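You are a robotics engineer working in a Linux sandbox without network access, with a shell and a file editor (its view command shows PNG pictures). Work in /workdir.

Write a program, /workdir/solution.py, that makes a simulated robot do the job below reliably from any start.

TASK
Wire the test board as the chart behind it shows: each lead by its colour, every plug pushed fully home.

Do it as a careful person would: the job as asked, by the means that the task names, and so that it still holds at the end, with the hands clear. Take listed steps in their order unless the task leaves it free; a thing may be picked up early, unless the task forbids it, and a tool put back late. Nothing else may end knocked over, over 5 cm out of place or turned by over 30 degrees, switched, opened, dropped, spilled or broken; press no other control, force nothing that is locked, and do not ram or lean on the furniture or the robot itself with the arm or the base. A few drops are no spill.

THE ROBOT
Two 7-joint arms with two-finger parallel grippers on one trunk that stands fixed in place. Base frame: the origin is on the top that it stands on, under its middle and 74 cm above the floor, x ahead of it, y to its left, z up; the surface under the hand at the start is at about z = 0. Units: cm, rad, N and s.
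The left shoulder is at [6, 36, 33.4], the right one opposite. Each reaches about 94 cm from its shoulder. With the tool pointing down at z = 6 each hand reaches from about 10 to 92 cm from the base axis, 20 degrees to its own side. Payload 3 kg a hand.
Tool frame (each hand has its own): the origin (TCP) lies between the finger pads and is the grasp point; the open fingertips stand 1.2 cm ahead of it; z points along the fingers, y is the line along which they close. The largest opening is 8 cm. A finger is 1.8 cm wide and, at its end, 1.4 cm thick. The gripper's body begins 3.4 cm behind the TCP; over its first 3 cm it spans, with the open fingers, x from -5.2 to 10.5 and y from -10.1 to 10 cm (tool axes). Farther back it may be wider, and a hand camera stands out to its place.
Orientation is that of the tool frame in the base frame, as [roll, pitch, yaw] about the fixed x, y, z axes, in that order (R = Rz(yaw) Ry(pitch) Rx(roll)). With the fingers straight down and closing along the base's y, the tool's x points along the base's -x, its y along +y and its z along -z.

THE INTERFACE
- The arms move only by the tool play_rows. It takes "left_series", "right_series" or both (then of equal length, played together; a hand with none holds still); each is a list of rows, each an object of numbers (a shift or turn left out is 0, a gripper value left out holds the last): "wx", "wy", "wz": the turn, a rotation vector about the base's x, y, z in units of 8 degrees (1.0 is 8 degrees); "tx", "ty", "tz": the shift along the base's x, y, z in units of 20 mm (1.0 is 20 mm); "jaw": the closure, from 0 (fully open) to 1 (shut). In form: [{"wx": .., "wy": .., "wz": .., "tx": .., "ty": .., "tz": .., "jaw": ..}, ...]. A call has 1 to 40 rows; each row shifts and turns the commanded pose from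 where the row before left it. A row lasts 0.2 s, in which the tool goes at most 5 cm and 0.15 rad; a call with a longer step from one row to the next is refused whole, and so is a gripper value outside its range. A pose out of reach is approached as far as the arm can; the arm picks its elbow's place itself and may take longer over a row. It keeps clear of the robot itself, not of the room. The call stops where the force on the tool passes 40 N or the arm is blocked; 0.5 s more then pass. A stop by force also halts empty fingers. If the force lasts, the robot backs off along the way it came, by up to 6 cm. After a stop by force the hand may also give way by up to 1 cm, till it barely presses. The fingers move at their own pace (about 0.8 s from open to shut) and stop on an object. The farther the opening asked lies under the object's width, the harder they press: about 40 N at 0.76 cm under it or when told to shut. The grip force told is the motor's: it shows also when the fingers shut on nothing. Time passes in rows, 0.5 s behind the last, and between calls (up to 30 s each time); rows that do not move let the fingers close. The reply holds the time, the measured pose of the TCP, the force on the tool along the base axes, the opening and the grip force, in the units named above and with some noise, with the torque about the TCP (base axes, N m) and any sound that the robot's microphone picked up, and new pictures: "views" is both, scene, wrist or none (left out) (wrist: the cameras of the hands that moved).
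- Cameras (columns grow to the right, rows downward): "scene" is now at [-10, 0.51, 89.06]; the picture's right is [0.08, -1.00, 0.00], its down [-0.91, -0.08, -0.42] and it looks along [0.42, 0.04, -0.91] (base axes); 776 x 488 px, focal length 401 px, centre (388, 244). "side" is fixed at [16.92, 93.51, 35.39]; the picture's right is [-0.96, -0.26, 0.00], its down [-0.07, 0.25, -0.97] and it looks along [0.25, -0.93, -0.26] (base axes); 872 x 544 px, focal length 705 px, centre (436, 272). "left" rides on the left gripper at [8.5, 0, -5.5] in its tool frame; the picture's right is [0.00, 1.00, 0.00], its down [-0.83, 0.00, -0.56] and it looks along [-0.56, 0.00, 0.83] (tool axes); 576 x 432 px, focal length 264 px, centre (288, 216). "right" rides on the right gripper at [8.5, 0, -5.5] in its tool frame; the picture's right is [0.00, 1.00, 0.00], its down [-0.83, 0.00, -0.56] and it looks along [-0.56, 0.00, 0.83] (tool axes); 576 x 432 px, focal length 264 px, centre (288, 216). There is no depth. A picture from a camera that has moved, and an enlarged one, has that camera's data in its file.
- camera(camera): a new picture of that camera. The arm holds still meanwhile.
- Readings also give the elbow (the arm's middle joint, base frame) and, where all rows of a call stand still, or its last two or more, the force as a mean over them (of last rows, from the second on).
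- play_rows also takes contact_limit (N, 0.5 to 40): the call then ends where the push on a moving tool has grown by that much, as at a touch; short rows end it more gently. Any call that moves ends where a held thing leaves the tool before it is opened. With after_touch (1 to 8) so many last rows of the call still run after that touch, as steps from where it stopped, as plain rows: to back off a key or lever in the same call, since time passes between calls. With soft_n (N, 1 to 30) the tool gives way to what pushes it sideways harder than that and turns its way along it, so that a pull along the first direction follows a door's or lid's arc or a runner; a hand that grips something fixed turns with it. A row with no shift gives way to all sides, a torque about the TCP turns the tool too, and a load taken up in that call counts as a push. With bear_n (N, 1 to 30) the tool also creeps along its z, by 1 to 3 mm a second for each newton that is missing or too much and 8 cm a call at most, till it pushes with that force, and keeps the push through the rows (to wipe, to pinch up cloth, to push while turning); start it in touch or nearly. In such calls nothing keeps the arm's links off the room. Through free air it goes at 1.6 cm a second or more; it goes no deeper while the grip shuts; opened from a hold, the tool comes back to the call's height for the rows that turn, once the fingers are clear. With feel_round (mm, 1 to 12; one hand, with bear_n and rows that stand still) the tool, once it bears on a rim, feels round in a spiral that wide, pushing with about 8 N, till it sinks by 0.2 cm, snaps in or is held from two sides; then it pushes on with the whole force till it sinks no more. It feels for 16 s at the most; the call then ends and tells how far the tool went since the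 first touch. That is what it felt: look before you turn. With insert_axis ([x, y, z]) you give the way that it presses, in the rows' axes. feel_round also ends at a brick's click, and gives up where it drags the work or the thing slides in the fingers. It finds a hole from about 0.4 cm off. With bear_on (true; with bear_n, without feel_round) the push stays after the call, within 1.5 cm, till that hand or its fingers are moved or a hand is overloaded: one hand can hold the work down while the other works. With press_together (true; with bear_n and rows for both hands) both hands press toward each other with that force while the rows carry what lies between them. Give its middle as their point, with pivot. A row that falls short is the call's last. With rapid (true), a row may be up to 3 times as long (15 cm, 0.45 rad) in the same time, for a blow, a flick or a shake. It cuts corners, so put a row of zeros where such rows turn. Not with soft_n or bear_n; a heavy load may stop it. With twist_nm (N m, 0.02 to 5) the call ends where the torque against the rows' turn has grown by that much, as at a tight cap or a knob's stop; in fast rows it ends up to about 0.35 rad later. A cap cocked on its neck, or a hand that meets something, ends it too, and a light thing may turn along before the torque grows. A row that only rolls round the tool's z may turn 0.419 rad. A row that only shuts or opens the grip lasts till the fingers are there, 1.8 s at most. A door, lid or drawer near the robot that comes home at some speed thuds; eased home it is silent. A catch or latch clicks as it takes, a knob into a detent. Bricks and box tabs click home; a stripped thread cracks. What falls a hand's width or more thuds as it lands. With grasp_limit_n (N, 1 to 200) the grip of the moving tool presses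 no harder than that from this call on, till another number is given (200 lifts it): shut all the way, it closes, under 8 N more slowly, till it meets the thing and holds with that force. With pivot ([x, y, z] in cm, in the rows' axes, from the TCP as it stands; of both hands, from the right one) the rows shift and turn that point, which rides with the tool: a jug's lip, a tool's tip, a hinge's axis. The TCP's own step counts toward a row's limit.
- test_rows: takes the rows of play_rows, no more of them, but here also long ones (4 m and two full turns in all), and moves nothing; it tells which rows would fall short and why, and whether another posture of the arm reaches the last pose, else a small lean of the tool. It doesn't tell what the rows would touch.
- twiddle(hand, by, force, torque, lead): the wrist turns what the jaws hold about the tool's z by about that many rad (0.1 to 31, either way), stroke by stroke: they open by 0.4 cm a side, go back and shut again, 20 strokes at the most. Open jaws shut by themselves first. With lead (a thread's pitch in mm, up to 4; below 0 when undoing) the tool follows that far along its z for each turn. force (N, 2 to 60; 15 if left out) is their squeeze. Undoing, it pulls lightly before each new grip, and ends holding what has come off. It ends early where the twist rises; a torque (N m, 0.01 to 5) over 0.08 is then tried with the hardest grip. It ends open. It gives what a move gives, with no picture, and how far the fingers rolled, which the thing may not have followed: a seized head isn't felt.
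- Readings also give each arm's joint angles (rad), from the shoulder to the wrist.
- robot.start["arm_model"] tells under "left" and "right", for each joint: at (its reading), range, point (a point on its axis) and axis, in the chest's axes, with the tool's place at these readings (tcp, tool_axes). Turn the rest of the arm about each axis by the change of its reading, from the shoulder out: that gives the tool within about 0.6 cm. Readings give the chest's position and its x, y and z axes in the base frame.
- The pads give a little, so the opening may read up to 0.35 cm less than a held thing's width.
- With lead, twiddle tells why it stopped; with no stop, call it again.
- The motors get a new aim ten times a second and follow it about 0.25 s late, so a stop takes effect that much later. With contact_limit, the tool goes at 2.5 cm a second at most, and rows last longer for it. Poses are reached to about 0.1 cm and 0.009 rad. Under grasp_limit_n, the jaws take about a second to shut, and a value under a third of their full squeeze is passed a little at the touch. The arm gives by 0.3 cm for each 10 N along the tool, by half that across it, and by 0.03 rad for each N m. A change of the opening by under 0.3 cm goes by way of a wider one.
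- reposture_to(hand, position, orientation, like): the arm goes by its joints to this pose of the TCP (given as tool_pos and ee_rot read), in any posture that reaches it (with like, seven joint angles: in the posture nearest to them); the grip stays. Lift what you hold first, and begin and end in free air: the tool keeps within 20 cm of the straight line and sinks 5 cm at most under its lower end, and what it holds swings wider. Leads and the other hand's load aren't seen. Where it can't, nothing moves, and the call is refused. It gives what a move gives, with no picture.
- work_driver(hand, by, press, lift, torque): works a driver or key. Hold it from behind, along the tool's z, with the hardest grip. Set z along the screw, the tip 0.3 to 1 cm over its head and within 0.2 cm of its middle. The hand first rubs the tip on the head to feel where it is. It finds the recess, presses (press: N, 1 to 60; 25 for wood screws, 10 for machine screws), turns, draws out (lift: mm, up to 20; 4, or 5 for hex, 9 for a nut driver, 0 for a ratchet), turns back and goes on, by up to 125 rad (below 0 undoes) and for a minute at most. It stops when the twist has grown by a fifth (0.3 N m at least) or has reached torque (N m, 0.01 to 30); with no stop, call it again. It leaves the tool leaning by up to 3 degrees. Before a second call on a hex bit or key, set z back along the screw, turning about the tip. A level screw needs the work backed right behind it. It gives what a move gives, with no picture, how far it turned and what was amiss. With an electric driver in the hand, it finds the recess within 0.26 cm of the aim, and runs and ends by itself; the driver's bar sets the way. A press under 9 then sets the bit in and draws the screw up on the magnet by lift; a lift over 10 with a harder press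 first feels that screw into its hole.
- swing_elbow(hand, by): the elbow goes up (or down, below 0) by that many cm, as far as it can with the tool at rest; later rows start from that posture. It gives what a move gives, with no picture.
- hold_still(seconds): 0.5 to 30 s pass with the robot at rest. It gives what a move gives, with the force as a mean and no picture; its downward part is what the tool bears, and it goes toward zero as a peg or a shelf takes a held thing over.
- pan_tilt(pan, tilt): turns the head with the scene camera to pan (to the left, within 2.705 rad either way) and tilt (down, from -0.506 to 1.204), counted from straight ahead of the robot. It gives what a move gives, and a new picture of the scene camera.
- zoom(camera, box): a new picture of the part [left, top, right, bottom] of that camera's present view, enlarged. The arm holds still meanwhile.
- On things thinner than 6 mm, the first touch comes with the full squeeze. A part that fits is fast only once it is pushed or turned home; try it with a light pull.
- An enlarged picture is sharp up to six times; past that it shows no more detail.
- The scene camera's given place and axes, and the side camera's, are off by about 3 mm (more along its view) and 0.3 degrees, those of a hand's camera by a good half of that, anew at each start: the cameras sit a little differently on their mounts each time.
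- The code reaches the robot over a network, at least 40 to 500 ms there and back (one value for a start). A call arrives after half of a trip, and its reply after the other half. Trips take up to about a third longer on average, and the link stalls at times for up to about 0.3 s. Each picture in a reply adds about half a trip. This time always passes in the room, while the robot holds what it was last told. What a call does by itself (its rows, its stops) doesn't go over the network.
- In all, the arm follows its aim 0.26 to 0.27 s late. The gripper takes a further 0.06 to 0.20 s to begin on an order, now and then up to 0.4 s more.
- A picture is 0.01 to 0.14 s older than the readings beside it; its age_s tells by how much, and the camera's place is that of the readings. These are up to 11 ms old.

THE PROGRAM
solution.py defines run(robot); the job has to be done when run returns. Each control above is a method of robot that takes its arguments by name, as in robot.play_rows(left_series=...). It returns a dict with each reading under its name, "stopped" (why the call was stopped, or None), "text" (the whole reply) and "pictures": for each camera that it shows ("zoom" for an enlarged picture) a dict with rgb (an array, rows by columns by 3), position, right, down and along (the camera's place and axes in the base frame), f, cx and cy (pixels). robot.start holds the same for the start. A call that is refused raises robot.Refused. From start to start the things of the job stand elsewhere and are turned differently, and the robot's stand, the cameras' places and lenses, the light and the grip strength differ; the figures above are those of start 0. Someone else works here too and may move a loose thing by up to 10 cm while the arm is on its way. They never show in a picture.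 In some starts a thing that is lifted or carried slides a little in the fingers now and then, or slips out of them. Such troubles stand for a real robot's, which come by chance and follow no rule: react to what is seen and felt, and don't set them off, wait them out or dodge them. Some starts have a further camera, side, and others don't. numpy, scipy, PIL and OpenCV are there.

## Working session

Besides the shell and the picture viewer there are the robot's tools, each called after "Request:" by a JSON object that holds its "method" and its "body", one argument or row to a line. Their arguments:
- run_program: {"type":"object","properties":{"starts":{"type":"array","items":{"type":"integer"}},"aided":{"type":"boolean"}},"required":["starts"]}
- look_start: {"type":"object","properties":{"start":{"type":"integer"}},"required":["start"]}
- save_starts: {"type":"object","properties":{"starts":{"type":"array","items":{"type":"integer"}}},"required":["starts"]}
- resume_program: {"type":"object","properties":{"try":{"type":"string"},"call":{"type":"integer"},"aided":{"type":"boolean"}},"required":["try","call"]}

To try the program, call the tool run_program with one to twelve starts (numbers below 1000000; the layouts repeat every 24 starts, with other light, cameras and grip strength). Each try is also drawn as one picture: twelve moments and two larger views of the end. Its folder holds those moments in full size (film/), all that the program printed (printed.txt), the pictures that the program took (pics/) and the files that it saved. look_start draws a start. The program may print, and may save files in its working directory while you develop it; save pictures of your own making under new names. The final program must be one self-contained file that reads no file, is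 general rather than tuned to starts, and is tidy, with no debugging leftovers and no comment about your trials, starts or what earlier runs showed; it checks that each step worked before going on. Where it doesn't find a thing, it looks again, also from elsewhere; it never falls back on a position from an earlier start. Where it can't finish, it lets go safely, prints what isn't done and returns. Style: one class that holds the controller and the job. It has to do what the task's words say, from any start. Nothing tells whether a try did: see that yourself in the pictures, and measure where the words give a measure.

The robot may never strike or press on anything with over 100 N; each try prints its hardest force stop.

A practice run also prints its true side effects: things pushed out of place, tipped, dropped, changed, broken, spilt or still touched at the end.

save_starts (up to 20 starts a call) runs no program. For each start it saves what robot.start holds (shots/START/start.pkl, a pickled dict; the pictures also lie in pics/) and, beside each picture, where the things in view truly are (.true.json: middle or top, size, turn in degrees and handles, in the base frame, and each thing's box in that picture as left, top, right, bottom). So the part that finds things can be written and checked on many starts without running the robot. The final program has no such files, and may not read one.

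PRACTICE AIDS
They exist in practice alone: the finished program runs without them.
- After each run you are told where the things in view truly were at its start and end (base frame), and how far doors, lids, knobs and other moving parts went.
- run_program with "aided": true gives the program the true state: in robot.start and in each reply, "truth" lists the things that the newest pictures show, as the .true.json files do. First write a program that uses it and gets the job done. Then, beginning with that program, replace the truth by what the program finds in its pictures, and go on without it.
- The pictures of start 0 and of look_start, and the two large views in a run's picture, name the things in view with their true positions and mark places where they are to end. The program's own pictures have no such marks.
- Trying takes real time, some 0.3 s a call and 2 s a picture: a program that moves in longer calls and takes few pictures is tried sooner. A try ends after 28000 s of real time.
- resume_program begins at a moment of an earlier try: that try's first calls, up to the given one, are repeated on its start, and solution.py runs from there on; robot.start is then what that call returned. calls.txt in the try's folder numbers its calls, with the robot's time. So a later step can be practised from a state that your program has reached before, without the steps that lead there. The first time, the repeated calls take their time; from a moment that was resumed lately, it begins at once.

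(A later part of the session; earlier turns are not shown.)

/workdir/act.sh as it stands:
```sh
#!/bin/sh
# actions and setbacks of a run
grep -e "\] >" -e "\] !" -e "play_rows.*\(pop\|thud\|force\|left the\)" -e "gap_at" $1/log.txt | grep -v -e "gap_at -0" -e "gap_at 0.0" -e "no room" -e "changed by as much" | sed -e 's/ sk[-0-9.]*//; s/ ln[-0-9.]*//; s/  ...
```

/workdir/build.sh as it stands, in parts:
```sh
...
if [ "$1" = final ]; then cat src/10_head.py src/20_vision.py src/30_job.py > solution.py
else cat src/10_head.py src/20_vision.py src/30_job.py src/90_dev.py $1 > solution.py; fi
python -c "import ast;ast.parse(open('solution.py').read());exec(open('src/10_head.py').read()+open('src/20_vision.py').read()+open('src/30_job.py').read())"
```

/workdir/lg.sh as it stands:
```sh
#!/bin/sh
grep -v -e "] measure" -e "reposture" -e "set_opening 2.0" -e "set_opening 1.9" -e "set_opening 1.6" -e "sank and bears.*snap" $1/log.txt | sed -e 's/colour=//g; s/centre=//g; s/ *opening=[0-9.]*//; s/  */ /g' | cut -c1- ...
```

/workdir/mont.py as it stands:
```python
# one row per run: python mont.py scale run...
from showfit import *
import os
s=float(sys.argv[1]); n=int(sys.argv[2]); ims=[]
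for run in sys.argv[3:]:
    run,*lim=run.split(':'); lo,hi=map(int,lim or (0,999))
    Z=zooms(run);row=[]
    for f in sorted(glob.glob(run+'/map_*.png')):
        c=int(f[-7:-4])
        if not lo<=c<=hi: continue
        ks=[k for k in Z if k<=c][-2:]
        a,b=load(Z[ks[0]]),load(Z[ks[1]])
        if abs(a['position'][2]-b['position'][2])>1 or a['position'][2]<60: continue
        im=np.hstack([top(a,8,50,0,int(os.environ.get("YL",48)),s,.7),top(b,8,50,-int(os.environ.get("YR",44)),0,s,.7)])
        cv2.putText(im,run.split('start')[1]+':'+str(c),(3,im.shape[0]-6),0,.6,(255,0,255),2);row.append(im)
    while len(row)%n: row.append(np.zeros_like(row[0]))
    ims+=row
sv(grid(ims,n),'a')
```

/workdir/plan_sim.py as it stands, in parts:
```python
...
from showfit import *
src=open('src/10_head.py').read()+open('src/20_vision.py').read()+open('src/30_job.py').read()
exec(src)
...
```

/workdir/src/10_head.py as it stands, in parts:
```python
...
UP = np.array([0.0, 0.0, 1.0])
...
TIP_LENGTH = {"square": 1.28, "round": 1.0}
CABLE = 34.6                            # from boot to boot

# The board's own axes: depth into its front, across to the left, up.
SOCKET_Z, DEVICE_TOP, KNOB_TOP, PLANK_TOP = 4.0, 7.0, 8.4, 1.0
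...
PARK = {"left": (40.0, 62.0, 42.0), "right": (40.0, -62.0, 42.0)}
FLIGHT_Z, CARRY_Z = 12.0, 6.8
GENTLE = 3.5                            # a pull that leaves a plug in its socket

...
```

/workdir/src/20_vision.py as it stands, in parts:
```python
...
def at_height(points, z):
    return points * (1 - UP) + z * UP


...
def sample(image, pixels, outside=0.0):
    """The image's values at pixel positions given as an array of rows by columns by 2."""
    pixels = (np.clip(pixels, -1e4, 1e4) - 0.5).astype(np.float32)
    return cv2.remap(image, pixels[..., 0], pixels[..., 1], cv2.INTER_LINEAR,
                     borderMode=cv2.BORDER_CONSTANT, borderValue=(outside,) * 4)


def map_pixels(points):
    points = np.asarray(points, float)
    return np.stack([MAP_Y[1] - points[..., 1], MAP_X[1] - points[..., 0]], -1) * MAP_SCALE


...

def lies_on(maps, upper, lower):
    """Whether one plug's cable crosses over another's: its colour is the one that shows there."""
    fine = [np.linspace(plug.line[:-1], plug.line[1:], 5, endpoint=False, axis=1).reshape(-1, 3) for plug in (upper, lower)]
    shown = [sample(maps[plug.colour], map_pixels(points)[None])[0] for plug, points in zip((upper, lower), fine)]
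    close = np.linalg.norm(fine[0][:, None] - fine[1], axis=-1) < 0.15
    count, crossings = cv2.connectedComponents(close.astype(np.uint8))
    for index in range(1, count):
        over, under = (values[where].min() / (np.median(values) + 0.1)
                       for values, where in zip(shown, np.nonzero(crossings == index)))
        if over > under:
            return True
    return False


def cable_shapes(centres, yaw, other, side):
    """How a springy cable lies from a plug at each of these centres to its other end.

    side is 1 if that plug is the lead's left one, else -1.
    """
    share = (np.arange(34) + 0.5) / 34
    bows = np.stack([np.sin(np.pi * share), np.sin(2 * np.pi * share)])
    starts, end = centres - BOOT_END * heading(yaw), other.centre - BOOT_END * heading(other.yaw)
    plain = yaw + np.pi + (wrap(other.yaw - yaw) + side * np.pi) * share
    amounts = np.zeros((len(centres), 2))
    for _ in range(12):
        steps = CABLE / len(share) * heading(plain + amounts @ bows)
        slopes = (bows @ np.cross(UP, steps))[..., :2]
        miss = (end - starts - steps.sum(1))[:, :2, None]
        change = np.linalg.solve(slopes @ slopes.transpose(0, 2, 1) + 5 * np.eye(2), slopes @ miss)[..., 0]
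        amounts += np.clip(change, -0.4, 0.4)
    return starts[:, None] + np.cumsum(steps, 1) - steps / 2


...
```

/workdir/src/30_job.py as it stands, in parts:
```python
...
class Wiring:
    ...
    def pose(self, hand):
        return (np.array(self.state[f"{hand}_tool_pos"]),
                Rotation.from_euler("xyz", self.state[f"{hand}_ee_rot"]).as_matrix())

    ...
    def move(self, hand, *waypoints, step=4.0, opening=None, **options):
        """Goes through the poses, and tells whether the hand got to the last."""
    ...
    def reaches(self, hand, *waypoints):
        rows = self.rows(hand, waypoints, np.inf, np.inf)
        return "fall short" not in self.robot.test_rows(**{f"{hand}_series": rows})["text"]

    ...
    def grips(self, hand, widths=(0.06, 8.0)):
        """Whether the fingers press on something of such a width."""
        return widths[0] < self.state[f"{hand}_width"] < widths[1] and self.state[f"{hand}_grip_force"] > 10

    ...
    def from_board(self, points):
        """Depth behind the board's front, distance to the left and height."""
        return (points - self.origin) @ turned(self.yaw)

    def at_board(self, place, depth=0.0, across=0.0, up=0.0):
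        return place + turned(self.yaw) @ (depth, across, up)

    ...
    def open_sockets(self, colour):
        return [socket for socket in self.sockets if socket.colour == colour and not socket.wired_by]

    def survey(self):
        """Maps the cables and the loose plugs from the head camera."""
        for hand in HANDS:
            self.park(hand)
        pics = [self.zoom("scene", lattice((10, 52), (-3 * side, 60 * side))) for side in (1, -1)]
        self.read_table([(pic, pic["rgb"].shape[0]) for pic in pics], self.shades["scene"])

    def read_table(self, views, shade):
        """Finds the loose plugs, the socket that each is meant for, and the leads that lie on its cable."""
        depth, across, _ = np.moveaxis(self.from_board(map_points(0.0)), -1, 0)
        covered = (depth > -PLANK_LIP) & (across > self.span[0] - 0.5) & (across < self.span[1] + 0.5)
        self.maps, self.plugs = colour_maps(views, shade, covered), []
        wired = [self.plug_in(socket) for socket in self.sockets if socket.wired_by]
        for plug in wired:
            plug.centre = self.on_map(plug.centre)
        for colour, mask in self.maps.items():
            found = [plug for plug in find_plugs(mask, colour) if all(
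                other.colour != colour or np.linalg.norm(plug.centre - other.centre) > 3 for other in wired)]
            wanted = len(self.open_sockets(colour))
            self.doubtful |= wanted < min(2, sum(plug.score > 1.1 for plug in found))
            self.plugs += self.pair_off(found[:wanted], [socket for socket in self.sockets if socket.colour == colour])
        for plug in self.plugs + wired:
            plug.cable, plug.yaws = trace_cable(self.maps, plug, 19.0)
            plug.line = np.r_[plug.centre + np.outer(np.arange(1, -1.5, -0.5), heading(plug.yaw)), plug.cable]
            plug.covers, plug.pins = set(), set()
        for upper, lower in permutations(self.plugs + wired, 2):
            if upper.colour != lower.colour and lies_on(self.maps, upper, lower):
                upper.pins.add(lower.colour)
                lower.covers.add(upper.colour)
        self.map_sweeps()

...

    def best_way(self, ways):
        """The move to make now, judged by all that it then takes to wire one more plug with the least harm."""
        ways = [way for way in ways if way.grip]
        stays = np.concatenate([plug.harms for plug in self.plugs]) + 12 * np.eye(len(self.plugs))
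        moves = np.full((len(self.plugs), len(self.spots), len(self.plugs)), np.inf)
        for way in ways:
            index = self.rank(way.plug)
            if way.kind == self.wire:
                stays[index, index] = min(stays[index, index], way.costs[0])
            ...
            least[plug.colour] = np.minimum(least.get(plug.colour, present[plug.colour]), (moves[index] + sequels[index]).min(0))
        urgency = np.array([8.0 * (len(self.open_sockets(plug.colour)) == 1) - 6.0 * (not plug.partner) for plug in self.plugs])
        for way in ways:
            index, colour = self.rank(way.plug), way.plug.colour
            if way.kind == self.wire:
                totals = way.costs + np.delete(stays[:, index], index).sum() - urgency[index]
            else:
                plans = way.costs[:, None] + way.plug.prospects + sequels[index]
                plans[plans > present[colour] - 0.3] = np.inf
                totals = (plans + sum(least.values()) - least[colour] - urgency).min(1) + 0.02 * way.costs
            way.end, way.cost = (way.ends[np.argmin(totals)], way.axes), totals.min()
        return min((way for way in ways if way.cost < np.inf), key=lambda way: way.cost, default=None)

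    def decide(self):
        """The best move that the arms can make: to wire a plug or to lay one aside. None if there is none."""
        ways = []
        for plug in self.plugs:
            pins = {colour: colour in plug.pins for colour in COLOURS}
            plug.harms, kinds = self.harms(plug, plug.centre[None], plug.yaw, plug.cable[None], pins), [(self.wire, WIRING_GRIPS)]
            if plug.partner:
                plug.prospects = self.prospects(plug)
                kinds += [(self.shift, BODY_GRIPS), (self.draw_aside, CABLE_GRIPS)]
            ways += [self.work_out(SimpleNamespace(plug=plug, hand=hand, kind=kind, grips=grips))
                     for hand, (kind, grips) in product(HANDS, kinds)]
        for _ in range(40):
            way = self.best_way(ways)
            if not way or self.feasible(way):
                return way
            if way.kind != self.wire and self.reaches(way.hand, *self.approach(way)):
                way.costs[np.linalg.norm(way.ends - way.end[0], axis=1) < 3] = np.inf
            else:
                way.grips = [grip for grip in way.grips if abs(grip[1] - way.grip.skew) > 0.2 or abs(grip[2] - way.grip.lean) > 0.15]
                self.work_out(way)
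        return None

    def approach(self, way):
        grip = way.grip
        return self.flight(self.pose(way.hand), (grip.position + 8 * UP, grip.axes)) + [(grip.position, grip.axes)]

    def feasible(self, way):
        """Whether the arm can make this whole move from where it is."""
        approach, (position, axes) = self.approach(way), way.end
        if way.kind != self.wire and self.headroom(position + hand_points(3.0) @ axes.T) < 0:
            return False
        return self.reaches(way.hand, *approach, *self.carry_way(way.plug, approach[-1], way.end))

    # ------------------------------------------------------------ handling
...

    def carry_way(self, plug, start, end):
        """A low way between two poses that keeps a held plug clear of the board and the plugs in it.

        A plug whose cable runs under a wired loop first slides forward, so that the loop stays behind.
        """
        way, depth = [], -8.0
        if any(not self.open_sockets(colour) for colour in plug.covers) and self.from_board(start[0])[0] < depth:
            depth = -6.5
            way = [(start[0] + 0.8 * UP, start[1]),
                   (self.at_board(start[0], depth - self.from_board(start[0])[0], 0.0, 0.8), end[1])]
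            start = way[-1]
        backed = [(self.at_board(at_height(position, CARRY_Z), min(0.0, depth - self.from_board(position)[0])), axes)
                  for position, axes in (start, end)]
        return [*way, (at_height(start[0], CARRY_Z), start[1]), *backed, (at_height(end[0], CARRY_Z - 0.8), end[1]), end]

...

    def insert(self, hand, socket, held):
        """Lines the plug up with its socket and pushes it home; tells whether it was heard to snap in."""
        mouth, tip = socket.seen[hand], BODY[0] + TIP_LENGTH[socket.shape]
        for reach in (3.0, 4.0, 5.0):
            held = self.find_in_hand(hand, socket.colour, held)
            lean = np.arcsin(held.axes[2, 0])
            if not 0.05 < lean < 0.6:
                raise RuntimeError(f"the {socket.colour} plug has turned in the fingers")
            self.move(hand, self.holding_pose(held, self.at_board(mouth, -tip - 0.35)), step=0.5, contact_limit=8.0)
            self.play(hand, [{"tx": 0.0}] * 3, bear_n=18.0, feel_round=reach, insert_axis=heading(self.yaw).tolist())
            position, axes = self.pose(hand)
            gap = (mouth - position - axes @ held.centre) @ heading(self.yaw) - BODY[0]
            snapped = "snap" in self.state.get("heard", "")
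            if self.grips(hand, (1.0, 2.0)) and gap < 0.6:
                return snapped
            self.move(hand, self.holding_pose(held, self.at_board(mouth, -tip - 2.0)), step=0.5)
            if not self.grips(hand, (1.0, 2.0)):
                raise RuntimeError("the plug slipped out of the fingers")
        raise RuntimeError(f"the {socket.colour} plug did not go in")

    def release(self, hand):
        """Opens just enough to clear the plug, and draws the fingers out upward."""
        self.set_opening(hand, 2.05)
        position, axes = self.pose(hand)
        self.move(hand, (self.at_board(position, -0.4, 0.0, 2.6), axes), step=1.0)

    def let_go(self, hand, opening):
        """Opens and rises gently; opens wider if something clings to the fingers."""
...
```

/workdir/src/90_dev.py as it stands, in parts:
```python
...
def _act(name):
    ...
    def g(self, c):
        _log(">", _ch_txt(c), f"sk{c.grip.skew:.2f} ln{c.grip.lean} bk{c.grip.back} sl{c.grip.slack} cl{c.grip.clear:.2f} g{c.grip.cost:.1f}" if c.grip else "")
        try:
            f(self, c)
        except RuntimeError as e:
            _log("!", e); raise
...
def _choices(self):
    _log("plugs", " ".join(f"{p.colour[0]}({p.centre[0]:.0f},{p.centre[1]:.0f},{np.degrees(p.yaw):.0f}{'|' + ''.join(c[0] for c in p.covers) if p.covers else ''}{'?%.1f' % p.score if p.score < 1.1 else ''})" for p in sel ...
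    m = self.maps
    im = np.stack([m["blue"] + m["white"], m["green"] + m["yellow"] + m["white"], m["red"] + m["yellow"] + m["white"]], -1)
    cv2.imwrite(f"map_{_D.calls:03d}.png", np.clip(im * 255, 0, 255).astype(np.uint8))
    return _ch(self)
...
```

```bash
cd /workdir; cp -r src src_v3; python - <<'E'
import re
p='src/30_job.py'; s=open(p).read()
old=s[s.index("    def carry_way(self"):s.index("    def insert(self")]
new='''    def carry_way(self, choice, start, end):
        """A way between two poses that keeps a held plug clear of the board and the plugs in it.

        It leads as high as the choice asks and the cable allows, so that the cable passes over other leads.
        A plug under a wired loop first slides forward, so that the loop stays behind.
        """
        plug, way, depth = choice.plug, [], -8.0
        if any(back < 3.5 for back in self.loops_on(plug)) and self.from_board(start[0])[0] < depth:
            depth = -6.5
            way = [(start[0] + 0.8 * UP, start[1]),
                   (self.at_board(start[0], depth - self.from_board(start[0])[0], 0.0, 0.8), end[1])]
            start = way[-1]
        first, last = (self.at_board(position, min(0.0, depth - self.from_board(position)[0])) for position, _ in (start, end))
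        halfway = Rotation.from_matrix([start[1], end[1]]).mean().as_matrix()
        for position, axes in (start, (first, start[1]), ((first + last) / 2, halfway), (last, end[1])):
            height = choice.height
            if len(self.open_sockets(plug.colour)) == 1 and plug.partner:
                height = SOCKET_Z + np.sqrt(max(0.0, SLACK ** 2 - np.sum((position - plug.partner.centre)[:2] ** 2)))
            way.append((at_height(position, np.clip(height, CARRY_Z, choice.height)), axes))
        return [*way, (at_height(end[0], CARRY_Z - 0.8), end[1]), end]

    def carry(self, choice, end):
        hand = choice.hand
        arrived = self.move(hand, *self.carry_way(choice, self.pose(hand), end), step=1.5, contact_limit=GENTLE)
        if not self.grips(hand):
            raise RuntimeError(f"the {choice.plug.colour} plug slipped out of the fingers")
        if not arrived:
            raise RuntimeError(f"the {choice.plug.colour} lead was held back on its way")

'''
s=s.replace(old,new)
s=s.replace('''        return self.reaches(way.hand, *approach, *self.carry_way(way.plug, approach[-1], way.end))
''','''        for way.height in (HIGH_Z, CARRY_Z)[way.kind != self.wire or bool(way.plug.covers):]:
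            if self.reaches(way.hand, *approach, *self.carry_way(way, approach[-1], way.end)):
                return True
        return False
''')
s=s.replace('''            plug.covers, plug.pins = set(), set()
''','''            plug.covers, plug.pins = {}, set()
''')
s=s.replace('''            if upper.colour != lower.colour and lies_on(self.maps, upper, lower):
                upper.pins.add(lower.colour)
                lower.covers.add(upper.colour)
''','''            for back in crossings(self.maps, upper, lower) if upper.colour != lower.colour else ():
                upper.pins.add(lower.colour)
                lower.covers[upper.colour] = min(back, lower.covers.get(upper.colour, back))
''')
s=s.replace('''    def survey(self):''','''    def loops_on(self, plug):
        """How far behind a loose plug's middle each wired lead lies on it or its cable."""
        return [back for colour, back in plug.covers.items() if not self.open_sockets(colour)]

    def survey(self):''')
s=s.replace('''        self.move(hand, (self.at_board(position, -0.4, 0.0, 2.6), axes), step=1.0)
''','''        self.move(hand, (self.at_board(position, -0.4, 0.0, 2.6), axes), step=1.0)
        self.let_go(hand, 3.0)
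''')
s=s.replace('''    def best_way(self, ways):''','''    def best_way(self, ways, gain):''')
s=s.replace("plans[plans > present[colour] - 0.3] = np.inf","plans[plans > present[colour] - gain] = np.inf")
s=s.replace("way = self.best_way(ways)","way = self.best_way(ways, 0.3) or self.best_way(ways, -30.0)")
open(p,'w').write(s)
p='src/20_vision.py'; s=open(p).read()
old=s[s.index("def lies_on("):s.index("def cable_shapes")]
new='''def crossings(maps, upper, lower):
    """How far behind the lower plug the upper one's cable crosses over it: there the upper colour shows."""
    fine = [np.linspace(plug.line[:-1], plug.line[1:], 5, endpoint=False, axis=1).reshape(-1, 3) for plug in (upper, lower)]
    shown = [sample(maps[plug.colour], map_pixels(points)[None])[0] for plug, points in zip((upper, lower), fine)]
    close = np.linalg.norm(fine[0][:, None] - fine[1], axis=-1) < 0.15
    count, patches = cv2.connectedComponents(close.astype(np.uint8))
    for index in range(1, count):
        places = np.nonzero(patches == index)
        over, under = (values[where].min() / (np.median(values) + 0.1) for values, where in zip(shown, places))
        if over > under:
            yield 0.1 * places[1].mean() - 1.0


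'''
s=s.replace(old,new); open(p,'w').write(s)
p='src/10_head.py'; s=open(p).read()
s=s.replace("FLIGHT_Z, CARRY_Z = 12.0, 6.8\n","FLIGHT_Z, CARRY_Z, HIGH_Z = 12.0, 6.8, 16.0\n")
s=s.replace("CABLE = 34.6                            # from boot to boot\n","CABLE = 34.6                            # from boot to boot\nSLACK = 25.0                            # how far apart two plugs can be with no pull on the cable\n")
open(p,'w').write(s)
p='src/90_dev.py'; s=open(p).read()
s=s.replace("''.join(c[0] for c in p.covers)","''.join(c[0] + '%.0f' % b for c, b in p.covers.items())")
s=s.replace('''g{c.grip.cost:.1f}" if''','''g{c.grip.cost:.1f}{' lo' if name == 'wire' and c.height < 10 else ''}" if''')
open(p,'w').write(s)
E
grep -n "covers\|lies_on\|carry_way" plan_sim.py src/30_job.py | cut -c1-160; ./build.sh
```

```text
plan_sim.py:39:            p.covers={d for d in order[order.index(c)+1:] if nearest(p.distances,np.r_[shapes[d],[q.centre for q in leads[d]]][None])[0]<.5}
plan_sim.py:58:            out.append(n.upper()+(f'!{inside:.0f}' if inside>1.5 else '')+('^' if p.covers else '')+(f'(g{ch.grip.cost:.0f})' if ch.grip.cost>2.5
plan_sim.py:64:            out.append(f'{n.lower()}{"^" if p.covers else ""}{"~" if ch.grip.back>2 else ""}>{ch.end[0][0]:.0f},{ch.end[0][1]:.0f}'); p.centre=at
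src/30_job.py:206:        return [back for colour, back in plug.covers.items() if not self.open_sockets(colour)]
src/30_job.py:232:            plug.covers, plug.pins = {}, set()
src/30_job.py:236:                lower.covers[upper.colour] = min(back, lower.covers.get(upper.colour, back))
src/30_job.py:409:                 + sum(4.5 if self.open_sockets(colour) else 8.0 for colour in plug.covers))
src/30_job.py:508:        for way.height in (HIGH_Z, CARRY_Z)[way.kind != self.wire or bool(way.plug.covers):]:
src/30_job.py:509:            if self.reaches(way.hand, *approach, *self.carry_way(way, approach[-1], way.end)):
src/30_job.py:548:    def carry_way(self, choice, start, end):
src/30_job.py:571:        arrived = self.move(hand, *self.carry_way(choice, self.pose(hand), end), step=1.5, contact_limit=GENTLE)
```

Request:
{"method": "run_program", "body": {
  "starts": [40,33,30,42,26,46,38,47,27,29,32,34],
  "aided": true
}}

```text
start 40: the simulator could not run this start; take another

start 33: the program ran to its end; ended at 1311 s after 396 calls; force stops 0; side effects: none; picture: runs/018_start33/film.png
truly, at the start (base frame, cm): green lead middle [29.7, 32.1, 0.5]; green plug middle [41.0, 30.3, 0.8], turned -130.0 degrees; green plug middle [35.6, 21.2, 0.8], turned -124.0 degrees; yellow lead middle [16.7, -1.7, 0.3]; yellow plug middle [27.8, 2.7, 0.8], turned -94.0 degrees; yellow plug middle [27.0, -7.6, 0.8], turned -94.0 degrees; blue lead middle [30.6, 37.4, 0.3]; blue plug middle [35.6, 48.2, 0.8], turned -51.0 degrees; blue plug middle [42.1, 40.1, 0.8], turned -51.0 degrees; white lead middle [30.5, 10.4, 0.3]; white plug middle [41.7, 14.6, 0.8], turned -96.0 degrees; white plug middle [40.6, 4.2, 0.8], turned -96.0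 degrees; red lead middle [31.1, -26.3, 0.3]; red plug middle [38.4, -17.2, 0.8], turned -65.0 degrees; red plug middle [42.8, -26.6, 0.8], turned -65.0 degrees; wiring chart middle [61.9, 8.6, 13.3], turned -89.0 degrees
truly, at the end (base frame, cm): green lead middle [33.5, 30.0, 2.0]; green plug middle [43.5, 38.0, 4.1], turned -90.0 degrees; green plug middle [43.7, 21.6, 4.0], turned -90.0 degrees; yellow lead middle [33.7, 9.1, 1.9]; yellow plug middle [43.7, 18.2, 4.0], turned -87.0 degrees; yellow plug middle [43.7, 0.5, 4.0], turned -90.0 degrees; blue lead middle [35.9, 27.1, 1.6]; blue plug middle [43.7, 29.5, 4.0], turned -90.0 degrees; blue plug middle [39.1, 37.2, 0.8], turned -1.0 degrees; white lead middle [34.0, 2.2, 1.9]; white plug middle [43.7, 11.7, 4.0], turned -89.0 degrees; white plug middle [43.7, -7.9, 4.0], turned -91.0 degrees; red lead middle [35.0, -4.2, 2.0]; red plug middle [43.5, 8.3, 4.0], turned -87.0 degrees; red plug middle [43.6, -16.5, 4.0], turned -90.0 degrees
Trying again: the blue plug lay on its side.
calls 396 time 1297.4 wired 9

start 30: the program ran to its end; ended at 1370 s after 392 calls; force stops 0; side effects: none; picture: runs/018_start30/film.png
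truly, at the start (base frame, cm): green lead middle [18.8, 12.1, 0.4]; green plug middle [30.2, 11.3, 0.8], turned -120.0 degrees; green plug middle [25.9, 2.3, 0.8], turned -121.0 degrees; yellow lead middle [25.6, 0.5, 0.4]; yellow plug middle [37.4, 0.6, 0.8], turned -112.0 degrees; yellow plug middle [33.0, -8.8, 0.8], turned -115.0 degrees; blue lead middle [29.1, 25.5, 0.3]; blue plug middle [40.3, 29.5, 0.8], turned -96.0 degrees; blue plug middle [39.2, 19.1, 0.8], turned -96.0 degrees; white lead middle [24.5, 2.0, 0.3]; white plug middle [34.5, 9.5, 0.8], turned -78.0 degrees; white plug middle [35.7, -3.4, 0.8], turned -93.0 degrees; red lead middle [29.0, -19.9, 0.3]; red plug middle [40.5, -22.3, 0.8], turned -128.0 degrees; red plug middle [34.1, -30.5, 0.8], turned -128.0 degrees; wiring chart middle [62.2, -2.9, 13.3], turned -93.0 degrees
truly, at the end (base frame, cm): green lead middle [33.6, 20.1, 2.1]; green plug middle [43.7, 28.0, 4.1], turned -90.0 degrees; green plug middle [43.7, 11.7, 4.0], turned -93.0 degrees; yellow lead middle [33.7, -0.3, 2.0]; yellow plug middle [43.7, 8.3, 4.0], turned -90.0 degrees; yellow plug middle [43.7, -9.5, 4.0], turned -90.0 degrees; blue lead middle [33.5, 11.9, 1.9]; blue plug middle [43.7, 19.5, 4.0], turned -90.0 degrees; blue plug middle [43.6, 4.9, 4.0], turned -86.0 degrees; white lead middle [34.1, -8.1, 1.9]; white plug middle [43.7, 1.8, 4.0], turned -91.0 degrees; white plug middle [43.7, -18.0, 4.1], turned -91.0 degrees; red lead middle [34.9, -14.0, 2.5]; red plug middle [43.6, -1.6, 4.0], turned -90.0 degrees; red plug middle [43.6, -26.5, 4.0], turned -90.0 degrees
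Trying again: the yellow plug lay on its side.
calls 392 time 1369.8 wired 10

start 42: the simulator could not run this start; take another

start 26: the program ran to its end; ended at 1502 s after 480 calls; force stops 0; side effects: none; picture: runs/018_start26/film.png
truly, at the start (base frame, cm): green lead middle [20.6, 1.3, 0.3]; green plug middle [27.7, 10.8, 0.8], turned -63.0 degrees; green plug middle [32.5, 1.6, 0.8], turned -63.0 degrees; yellow lead middle [20.8, -13.3, 0.3]; yellow plug middle [31.4, -7.9, 0.8], turned -89.0 degrees; yellow plug middle [31.6, -18.3, 0.8], turned -89.0 degrees; blue lead middle [26.1, 17.1, 0.3]; blue plug middle [34.3, 25.2, 0.8], turned -67.0 degrees; blue plug middle [38.4, 15.6, 0.8], turned -67.0 degrees; white lead middle [30.4, 4.2, 0.4]; white plug middle [40.7, 10.3, 0.8], turned -88.0 degrees; white plug middle [41.2, -0.1, 0.8], turned -88.0 degrees; red lead middle [28.0, -29.1, 0.3]; red plug middle [39.5, -31.2, 0.8], turned -127.0 degrees; red plug middle [33.3, -39.5, 0.8], turned -127.0 degrees; wiring chart middle [63.7, 5.6, 13.3], turned -91.0 degrees
truly, at the end (base frame, cm): green lead middle [33.6, 19.7, 2.2]; green plug middle [43.7, 28.0, 4.0], turned -90.0 degrees; green plug middle [43.7, 11.6, 4.0], turned -90.0 degrees; yellow lead middle [33.7, -0.8, 2.0]; yellow plug middle [43.7, 8.2, 4.0], turned -89.0 degrees; yellow plug middle [43.8, -9.5, 4.0], turned -90.0 degrees; blue lead middle [33.5, 13.0, 1.9]; blue plug middle [43.7, 19.5, 4.0], turned -90.0 degrees; blue plug middle [43.7, 5.0, 4.0], turned -89.0 degrees; white lead middle [34.1, -8.4, 2.0]; white plug middle [43.7, 1.6, 4.0], turned -89.0 degrees; white plug middle [43.7, -18.0, 4.1], turned -90.0 degrees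; red lead middle [35.1, -14.1, 1.9]; red plug middle [43.6, -1.6, 4.0], turned -90.0 degrees; red plug middle [43.5, -26.5, 4.0], turned -90.0 degrees
calls 480 time 1502.1 wired 10

start 46: the simulator could not run this start; take another

start 38: the program ran to its end; ended at 1195 s after 365 calls; force stops 0; side effects: none; picture: runs/018_start38/film.png
truly, at the start (base frame, cm): green lead middle [23.2, 24.3, 0.4]; green plug middle [35.0, 23.1, 0.8], turned -121.0 degrees; green plug middle [29.7, 14.5, 0.8], turned -121.0 degrees; yellow lead middle [17.2, -13.7, 0.4]; yellow plug middle [28.0, -8.8, 0.8], turned -91.0 degrees; yellow plug middle [27.8, -19.2, 0.8], turned -92.0 degrees; blue lead middle [25.3, 35.2, 0.4]; blue plug middle [36.2, 40.1, 0.8], turned -92.0 degrees; blue plug middle [35.8, 29.7, 0.8], turned -94.0 degrees; white lead middle [22.4, -0.2, 0.3]; white plug middle [30.4, 8.5, 0.8], turned -69.0 degrees; white plug middle [34.2, -1.2, 0.8], turned -69.0 degrees; red lead middle [21.1, -17.9, 0.3]; red plug middle [32.3, -14.6, 0.8], turned -99.0 degrees; red plug middle [30.7, -24.8, 0.8], turned -99.0 degrees; wiring chart middle [62.1, 10.5, 13.3], turned -88.0 degrees
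truly, at the end (base frame, cm): green lead middle [36.9, 15.9, 2.6]; green plug middle [43.7, 28.0, 4.0], turned -88.0 degrees; green plug middle [43.7, 11.7, 4.0], turned -92.0 degrees; yellow lead middle [33.8, -0.7, 1.9]; yellow plug middle [43.7, 8.3, 4.0], turned -90.0 degrees; yellow plug middle [43.7, -9.5, 4.0], turned -90.0 degrees; blue lead middle [35.2, 14.5, 3.2]; blue plug middle [43.7, 19.5, 4.0], turned -90.0 degrees; blue plug middle [43.7, 5.1, 4.0], turned -94.0 degrees; white lead middle [33.9, -8.1, 2.2]; white plug middle [43.7, 1.7, 4.0], turned -90.0 degrees; white plug middle [43.6, -18.0, 4.1], turned -90.0 degrees; red lead middle [34.9, -14.2, 2.3]; red plug middle [43.5, -1.7, 4.0], turned -87.0 degrees; red plug middle [43.6, -26.5, 4.0], turned -90.0 degrees
calls 365 time 1194.6 wired 10

start 47: the simulator could not run this start; take another

start 27: the simulator could not run this start; take another

start 29: the program ran to its end; ended at 1233 s after 363 calls; force stops 1, the hardest at 51 N; side effects: none; picture: runs/018_start29/film.png
truly, at the start (base frame, cm): green lead middle [19.9, 16.8, 0.3]; green plug middle [31.4, 19.7, 0.8], turned -102.0 degrees; green plug middle [29.2, 9.5, 0.8], turned -102.0 degrees; yellow lead middle [23.4, -11.1, 0.3]; yellow plug middle [35.0, -13.7, 0.8], turned -129.0 degrees; yellow plug middle [28.5, -21.9, 0.8], turned -129.0 degrees; blue lead middle [30.1, 39.7, 0.3]; blue plug middle [41.4, 43.1, 0.8], turned -99.0 degrees; blue plug middle [39.8, 32.8, 0.8], turned -99.0 degrees; white lead middle [23.4, 4.6, 0.3]; white plug middle [35.5, 3.8, 0.8], turned -122.0 degrees; white plug middle [30.0, -5.0, 0.8], turned -122.0 degrees; red lead middle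 [30.9, -30.1, 0.3]; red plug middle [42.1, -26.6, 0.8], turned -99.0 degrees; red plug middle [40.5, -36.8, 0.8], turned -99.0 degrees; wiring chart middle [61.9, -1.4, 13.3], turned -88.0 degrees
truly, at the end (base frame, cm): green lead middle [33.6, 20.0, 1.9]; green plug middle [43.7, 28.0, 4.0], turned -90.0 degrees; green plug middle [43.7, 11.7, 4.0], turned -93.0 degrees; yellow lead middle [33.8, -0.6, 2.0]; yellow plug middle [43.7, 8.3, 4.0], turned -89.0 degrees; yellow plug middle [43.7, -9.5, 4.0], turned -90.0 degrees; blue lead middle [33.5, 12.1, 1.9]; blue plug middle [43.7, 19.5, 4.0], turned -90.0 degrees; blue plug middle [43.7, 4.9, 4.0], turned -88.0 degrees; white lead middle [34.0, -8.5, 2.2]; white plug middle [43.7, 1.7, 4.0], turned -89.0 degrees; white plug middle [43.7, -18.0, 4.0], turned -90.0 degrees; red lead middle [34.9, -14.1, 2.7]; red plug middle [43.6, -1.6, 4.0], turned -90.0 degrees; red plug middle [43.6, -26.5, 4.0], turned -90.0 degrees
Trying again: the yellow lead was held back on its way.
Trying again: the fingers closed to 1.77 cm on the yellow lead.
Trying again: the yellow lead was held back on its way.
Trying again: the yellow lead was held back on its way.
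calls 363 time 1233.2 wired 10

start 32: the simulator could not run this start; take another

start 34: the program ran to its end; ended at 1084 s after 322 calls; force stops 0; side effects: none; picture: runs/018_start34/film.png
truly, at the start (base frame, cm): green lead middle [29.2, 19.2, 0.3]; green plug middle [41.0, 20.5, 0.8], turned -110.0 degrees; green plug middle [37.4, 10.7, 0.8], turned -110.0 degrees; yellow lead middle [30.0, -13.0, 0.3]; yellow plug middle [41.1, -8.7, 0.8], turned -95.0 degrees; yellow plug middle [40.3, -19.1, 0.8], turned -95.0 degrees; blue lead middle [25.5, 36.2, 0.3]; blue plug middle [37.3, 38.0, 0.8], turned -107.0 degrees; blue plug middle [34.2, 28.0, 0.8], turned -107.0 degrees; white lead middle [22.3, 2.0, 0.3]; white plug middle [34.0, 4.1, 0.8], turned -106.0 degrees; white plug middle [31.2, -5.9, 0.8], turned -106.0 degrees; red lead middle [20.8, -21.2, 0.4]; red plug middle [31.4, -16.1, 0.8], turned -90.0 degrees; red plug middle [31.2, -26.6, 0.8], turned -91.0 degrees; wiring chart middle [63.2, 2.7, 13.3], turned -93.0 degrees
truly, at the end (base frame, cm): green lead middle [33.7, 19.1, 2.3]; green plug middle [43.7, 28.0, 4.1], turned -90.0 degrees; green plug middle [43.7, 11.6, 4.0], turned -90.0 degrees; yellow lead middle [33.8, -0.5, 1.9]; yellow plug middle [43.7, 8.3, 4.0], turned -90.0 degrees; yellow plug middle [43.7, -9.5, 4.0], turned -90.0 degrees; blue lead middle [33.5, 12.2, 2.0]; blue plug middle [43.7, 19.5, 4.1], turned -90.0 degrees; blue plug middle [43.7, 5.0, 4.0], turned -90.0 degrees; white lead middle [34.0, -8.1, 2.2]; white plug middle [43.7, 1.7, 4.1], turned -90.0 degrees; white plug middle [43.6, -18.0, 4.1], turned -90.0 degrees; red lead middle [35.0, -14.1, 2.3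]; red plug middle [43.6, -1.6, 4.0], turned -89.0 degrees; red plug middle [43.6, -26.5, 4.0], turned -90.0 degrees
calls 322 time 1083.8 wired 10
```

```bash
cd /workdir; ls -d runs/018*; for s in 33 30 26 38 29 34; do echo "== $s"; ./act.sh runs/018_start$s 60; done; for d in runs/018*; do echo $d $(ls $d | wc -l) $(tail -1 $d/log.txt 2>/dev/null| cut -c1-80); done; df -h /workdir | tail -1; free -g | head -2
```

```text
runs/018_start26
runs/018_start27
runs/018_start29
runs/018_start30
runs/018_start32
runs/018_start33
runs/018_start34
runs/018_start38
runs/018_start40
runs/018_start42
runs/018_start46
runs/018_start47
== 33
[17]wR(41,4) r 2.3>(22,7) [32]WrL(39,-17) l 0.0 [55]WrR(38,-15) l -7.1 [78]yL(28,3) l 1.5>(23,1) [92]WwL(38,14) r 0.0 [110]WwR(24,6) r -7.7 [131] gap_at 0.37 [131]press_home ({colour=white across=-19.74 home=False} 0.3 [142]yL(24,1) r 1.4>(26,8) [157]WyR(27,-7) l 0.0 [181]WyL(28,9) r -7.7 [204]WgR(35,21) r 11.3 [227]bL(35,48) l 3.8>(38,53) [241]WgL(41,30) r -0.4 [272] gap_at 0.56 [272]press_home ({colour=green across=26.02 home=False} 0.56 [277] gap_at 0.57 [277]press_home ({colour=green across=26.02 home=False} 0.57 [283] gap_at 0.53 [291]WbL(39,53) l 13.5 [315]WbR(41,38) l -6.4 g1.6 [327] !blue plug lay on its side [335] play_rows left [40.09, 62.04, 41.84] [-0.5, 0.5, 0.8]  [338]check () [349] gap_at None [351] gap_at None [353] gap_at None [365]WgL(34,43) r 10.9 g1.2 [381] gap_at 0.51 [381]press_home ({colour=green across=26.02 home=False} 0.51 [387] gap_at 0.10 
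== 30
[17]wL(34,9) r 10.4>(21,10) [31]gL(29,11) r 1.8>(21,18) [45]WbR(39,19) r 0.0 [68]WbL(39,27) r -6.8 g1.2 [91]WgR(23,2) r 2.5 [115]WgL(23,19) r -5.5 [138]yR(32,-9) l 6.3>(27,-18) [152]~yL(36,-0) l 9.7>(11,-11) bk11.0 g6.3 [165]yL(20,-6) l 4.0>(21,-11) [180]WwL(24,12) r 1.6 [198]WwR(35,-4) l -7.0 [221]WyL(22,-11) l 2.5 [244]WyR(25,-17) l -7.3 [255] !yellow plug lay on its side [275]yR(26,-17) l -3.7>(26,-2) [290]WyR(27,-4) r -7.8 [314]WrR(34,-30) l 0.0 [337]~rL(41,-22) l -2.9>(28,-18) bk3.0 g3.5 [350]WrL(31,-17) l -7.8 [369]check () 
== 26
[17]yL(31,-8) l 9.0>(25,-7) [31]yR(31,-19) l 7.9>(26,-14) [45]wR(41,-0) l 6.5>(22,-1) [60]rL(40,-32) l 2.3>(38,-22) [74]WrR(33,-40) l 1.2 [97]WrL(39,-21) l -8.0 [120]gR(32,1) l 10.2>(20,-11) [157]WwL(41,10) l 5.8 [225]wR(18,-6) l 2.9>(31,-4) [240]WwR(31,-5) l -5.6 [263]gL(27,11) r 1.9>(26,5) [277]WbR(38,15) r 0.0 [300]WbL(35,25) r -8.0 [323]gL(26,5) r 7.0>(23,10) [338]gR(20,-11) l 5.7>(22,2) [353]WyL(25,-7) l 1.8 [376]WyR(28,-14) l -7.2 [399]gL(23,10) r 4.5>(26,19) [414]WgR(22,2) r 0.0 [438]WgL(27,20) r -7.3 [457]check () 
== 38
[17]bR(36,30) r 5.7>(31,33) [31]WgR(30,15) r 5.0 [55]WgL(38,27) r -3.0 lo [78]wL(30,8) r 1.5>(25,7) [92]wL(26,7) r 1.9>(23,12) [107]WbR(36,33) r 0.8 lo [130]WbL(32,32) r -7.0 [153]rL(32,-15) l 6.2>(38,-17) [167]wR(34,-1) r 4.2>(25,4) [181]yL(28,-9) l 1.2>(26,-2) [195]WyR(28,-19) l 0.5 [219]WyL(28,-1) l -8.0 [243]WrL(38,-17) l 0.0 [266]WrR(32,-25) l -8.0 [291]wR(25,4) l 3.2>(26,-6) [306]WwL(24,12) r 0.0 [324]WwR(28,-7) l -7.3 [343]check () 
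== 29
[17]WgL(31,20) r 0.0 [40]WgR(30,9) r -7.3 [64]yL(35,-14) l 1.3>(26,-14) [78]WwL(36,4) l 0.0 [101]WwR(30,-6) l -8.0 [124]WbR(40,33) r 0.7 [148]WbL(35,30) r -6.6 g1.4 [171]WyL(26,-14) l 1.9 [194]WyR(31,-17) l -5.3 g2.7 [206] !yellow lead was held back on its way [215]WyR(33,-16) r -5.6 [228] !fingersosed to 1.77 cm on the yellow lead [232]yR(33,-15) l -5.8>(26,-2) [238] play_rows left [32.64, -14.75, 2.04] [-1.3, 0.6, 5.0]  [239] !yellow lead was held back on its way [247]yR(33,-15) r -2.7>(26,-2) g1.2 [254] !yellow lead was held back on its way [262]WyR(33,-14) l -4.7 lo [281]WrL(42,-27) l 0.2 [305]WrR(36,-26) l -7.3 [324]check () [328] gap_at 0.13 [328]press_home ({colour=white across=-0.12 home=False} 0.13 [340] gap_at 0.17 [340]press_home ({colour=white across=-19.92 home=False} 0.1 [345] gap_at 0.29 [345]press_home ({colour=white across=-19.92 home=False} 0.2 [362] gap_at 0.10 
== 34
[17]bR(34,28) r 1.1>(29,30) [31]WgR(37,11) r 0.0 [54]WgL(41,20) r -7.8 [77]wL(34,4) r 1.3>(26,6) [91]WbR(30,30) r 0.1 [114]WbL(35,30) r -6.8 g1.2 lo [137]wR(31,-6) l 5.0>(23,-5) [151]rL(31,-16) l 2.7>(22,-18) [165]WyL(41,-9) l 0.2 [188]WyR(39,-15) l -7.3 [211]WrR(31,-27) l 0.0 [238]WrL(24,-16) l -7.3 [262]WwL(27,6) r 0.0 [281]WwR(25,-7) l -8.0 [300]check () 
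runs/018_start26 49 [480] end 1502.1 ['r', 'r', 'r', 'l', 'r', 'l', 'l', 'l', 'l', 'l']
runs/018_start27 17 [119] set_opening 2.99
runs/018_start29 39 [363] end 1233.2 ['r', 'r', 'r', 'l', 'r', 'l', 'l', 'l', 'l', 'l']
runs/018_start30 45 [392] end 1369.8 ['r', 'r', 'r', 'l', 'r', 'r', 'l', 'r', 'l', 'l']
runs/018_start32 18 [110] measure [44.94 11.59 4.26]
runs/018_start33 43 [396] end 1297.4 ['r', 'l', 'r', 'r', None, 'r', 'l', 'l', 'r', 'l']
runs/018_start34 37 [322] end 1083.8 ['r', 'r', 'r', 'l', 'r', 'r', 'l', 'l', 'l', 'l']
runs/018_start38 43 [365] end 1194.6 ['r', 'r', 'r', 'l', 'r', 'r', 'l', 'l', 'l', 'l']
runs/018_start40 19 [114] set_opening 2.60
runs/018_start42 18 [133] plugs g(36,21,-16) g(33,11,-20) b(33,42,13) b(36,31,12) w(41,12,3|g12) w(2
runs/018_start46 17 [110] set_opening 3.02
runs/018_start47 18 [119] measure [45.36 5.01 4.1 ]
/dev/vda        252G   11G   71G  13% /
               total        used        free      shared  buff/cache   available
Mem:               3           0           2           0           0           3
```

```bash
cd /workdir; dmesg 2>/dev/null | grep -i -e oom -e killed | tail -5; nproc; ls -la --time-style=full-iso runs/018_start{27,32,40,42,46,47,34,26}/log.txt | cut -c24-; YL=56 YR=24 python mont.py 4.5 5 runs/018_start33:200:400; ./lg.sh runs/018_start33 | sed -n '/\[24[0-9]\]/,/\[336\]/p' | grep -v "fall short" | cut -c1-130 | head -50
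```

```text
2
t 23633 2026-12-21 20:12:24.025541013 +0000 runs/018_start26/log.txt
t  2951 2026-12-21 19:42:50.721479897 +0000 runs/018_start27/log.txt
t  2795 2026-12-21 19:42:52.785479968 +0000 runs/018_start32/log.txt
t  9159 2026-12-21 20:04:41.645525077 +0000 runs/018_start34/log.txt
t  2918 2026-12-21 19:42:39.353479505 +0000 runs/018_start40/log.txt
t  3223 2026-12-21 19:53:04.157501039 +0000 runs/018_start42/log.txt
t  2750 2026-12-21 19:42:51.025479907 +0000 runs/018_start46/log.txt
t  2947 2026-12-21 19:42:52.801479969 +0000 runs/018_start47/log.txt
[240] plugs g(41,30,-2) b(39,53,7) b(42,41,5)
[241] > wire gL(41,30) r -0.4 sk0.00 ln0.31 bk0.35 sl1.5 cl0.30 g0.3
[251] fit [ 0.06 0.06 -0.04] 0.85 err [ 0.08 0.16 -0.1 ] tilt 90 rise -0.0
[256] fit [ 0.19 0.2 -0.03 0.02] 0.81 err [ 0.31 0.19 -0.11] tilt 91 rise 1.4
[260] fit [ 0.09 -0.03 -0.05 0.01] 0.82 err [ 0.37 0.18 -0.17] tilt 90 rise 0.7
[264] fit [ 0.02 0.03 -0.03 0. ] 0.84 err [ 0.42 0.24 -0.22] tilt 89 rise -0.2
[269] set_opening 3.02
[272] fit [-0.56 -0.04 -0. ] 0.90 err [ 0.16 0.15 -0.16] tilt 87 rise 0.0
[272] gap_at 0.56
[272] > press_home ({green across=26.02 home=False} 0.56)
[274] play_rows right [39.54, 38.32, 4.84] [0.3, 0.2, 0.8] 1.03 the force on the tool changed by as much as was asked; the c 
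[277] fit [-0.57 -0.01 -0. ] 0.93 err [-0.05 0.18 0.04] tilt 93 rise 0.0
[277] gap_at 0.57
[277] > press_home ({green across=26.02 home=False} 0.57)
[283] fit [-0.53 0.04 -0. ] 0.90 err [-0. 0.23 0.04] tilt 92 rise 0.0
[283] gap_at 0.53
[290] plugs b(39,53,7) b(42,41,7)
[291] > wire bL(39,53) l 13.5 sk-0.15 ln0.21 bk0.35 sl1.5 cl0.30 g0.7
[299] fit [-0.18 -0.19 -0.03] 0.88 err [-0.2 -0.19 0.06] tilt 90 rise 0.0
[304] fit [ 0.18 -0.2 -0.01 0.03] 0.83 err [ 0.04 -0.2 0.07] tilt 91 rise 1.6
[309] set_opening 3.01
[314] plugs b(41,38,12?1.0)
[315] > wire bR(41,38) l -6.4 sk-0.15 ln0.21 bk0.85 sl1.5 cl0.30 g1.6
[324] fit [ 0.52 0.51 -0.16] 0.59 err [-0.17 -0.05 -0.04] tilt 90 rise 0.0
[327] set_opening 1.44
[327] ! the blue plug lay on its side
[328] play_rows left [39.76, 38.95, 1.7] [0.2, -0.4, -0.6] 1.44 the force on the tool changed by as much as was asked; the c 
[330] set_opening 2.63
[331] play_rows left [39.81, 38.98, 4.99] [-3.4, -0.4, 0.0] 2.64 the force on the tool changed by as much as was asked; the c 
[333] set_opening 4.14
[335] play_rows left [40.09, 62.04, 41.84] [-0.5, 0.5, 0.8] 4.14 thud 
[338] > check ()
[340] fit [ 0.05 0.03 -0. ] 0.91 err [-0.06 -0.16 0.13] tilt 89 rise 0.0
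[340] gap_at -0.05
[342] fit [-0.02 -0.13 0. ] 0.88 err [ 0.1 -0.25 0.08] tilt 90 rise 0.0
[342] gap_at 0.02
[344] fit [0. 0. 0.] 0.90 err [-0.06 -0.2 0.09] tilt 90 rise 0.0
[344] gap_at -0.00
[346] fit [ 0.04 0.01 -0. ] 0.90 err [ 0.01 -0.2 0.14] tilt 89 rise 0.0
[346] gap_at -0.04
[349] fit [-0.31 -0. -0. ] 0.04 err [ 9.22 -5.21 3.14] tilt 90 rise 0.0
[349] gap_at None
[351] fit [-0.3 0. -0. ] 0.05 err [ 9.22 -5.21 3.14] tilt 90 rise 0.0
[351] gap_at None
[353] fit [-0.3 0. -0. ] 0.04 err [ 9.22 -5.21 3.14] tilt 90 rise 0.0
[353] gap_at None
[355] fit [ 0.04 0.01 -0. ] 0.91 err [ 0.15 0.21 -0.06] tilt 89 rise 0.0
[355] gap_at -0.04
[357] fit [-0.01 -0.15 0. ] 0.92 err [ 0.11 0.15 -0.07] tilt 89 rise 0.0
[357] gap_at 0.01
```

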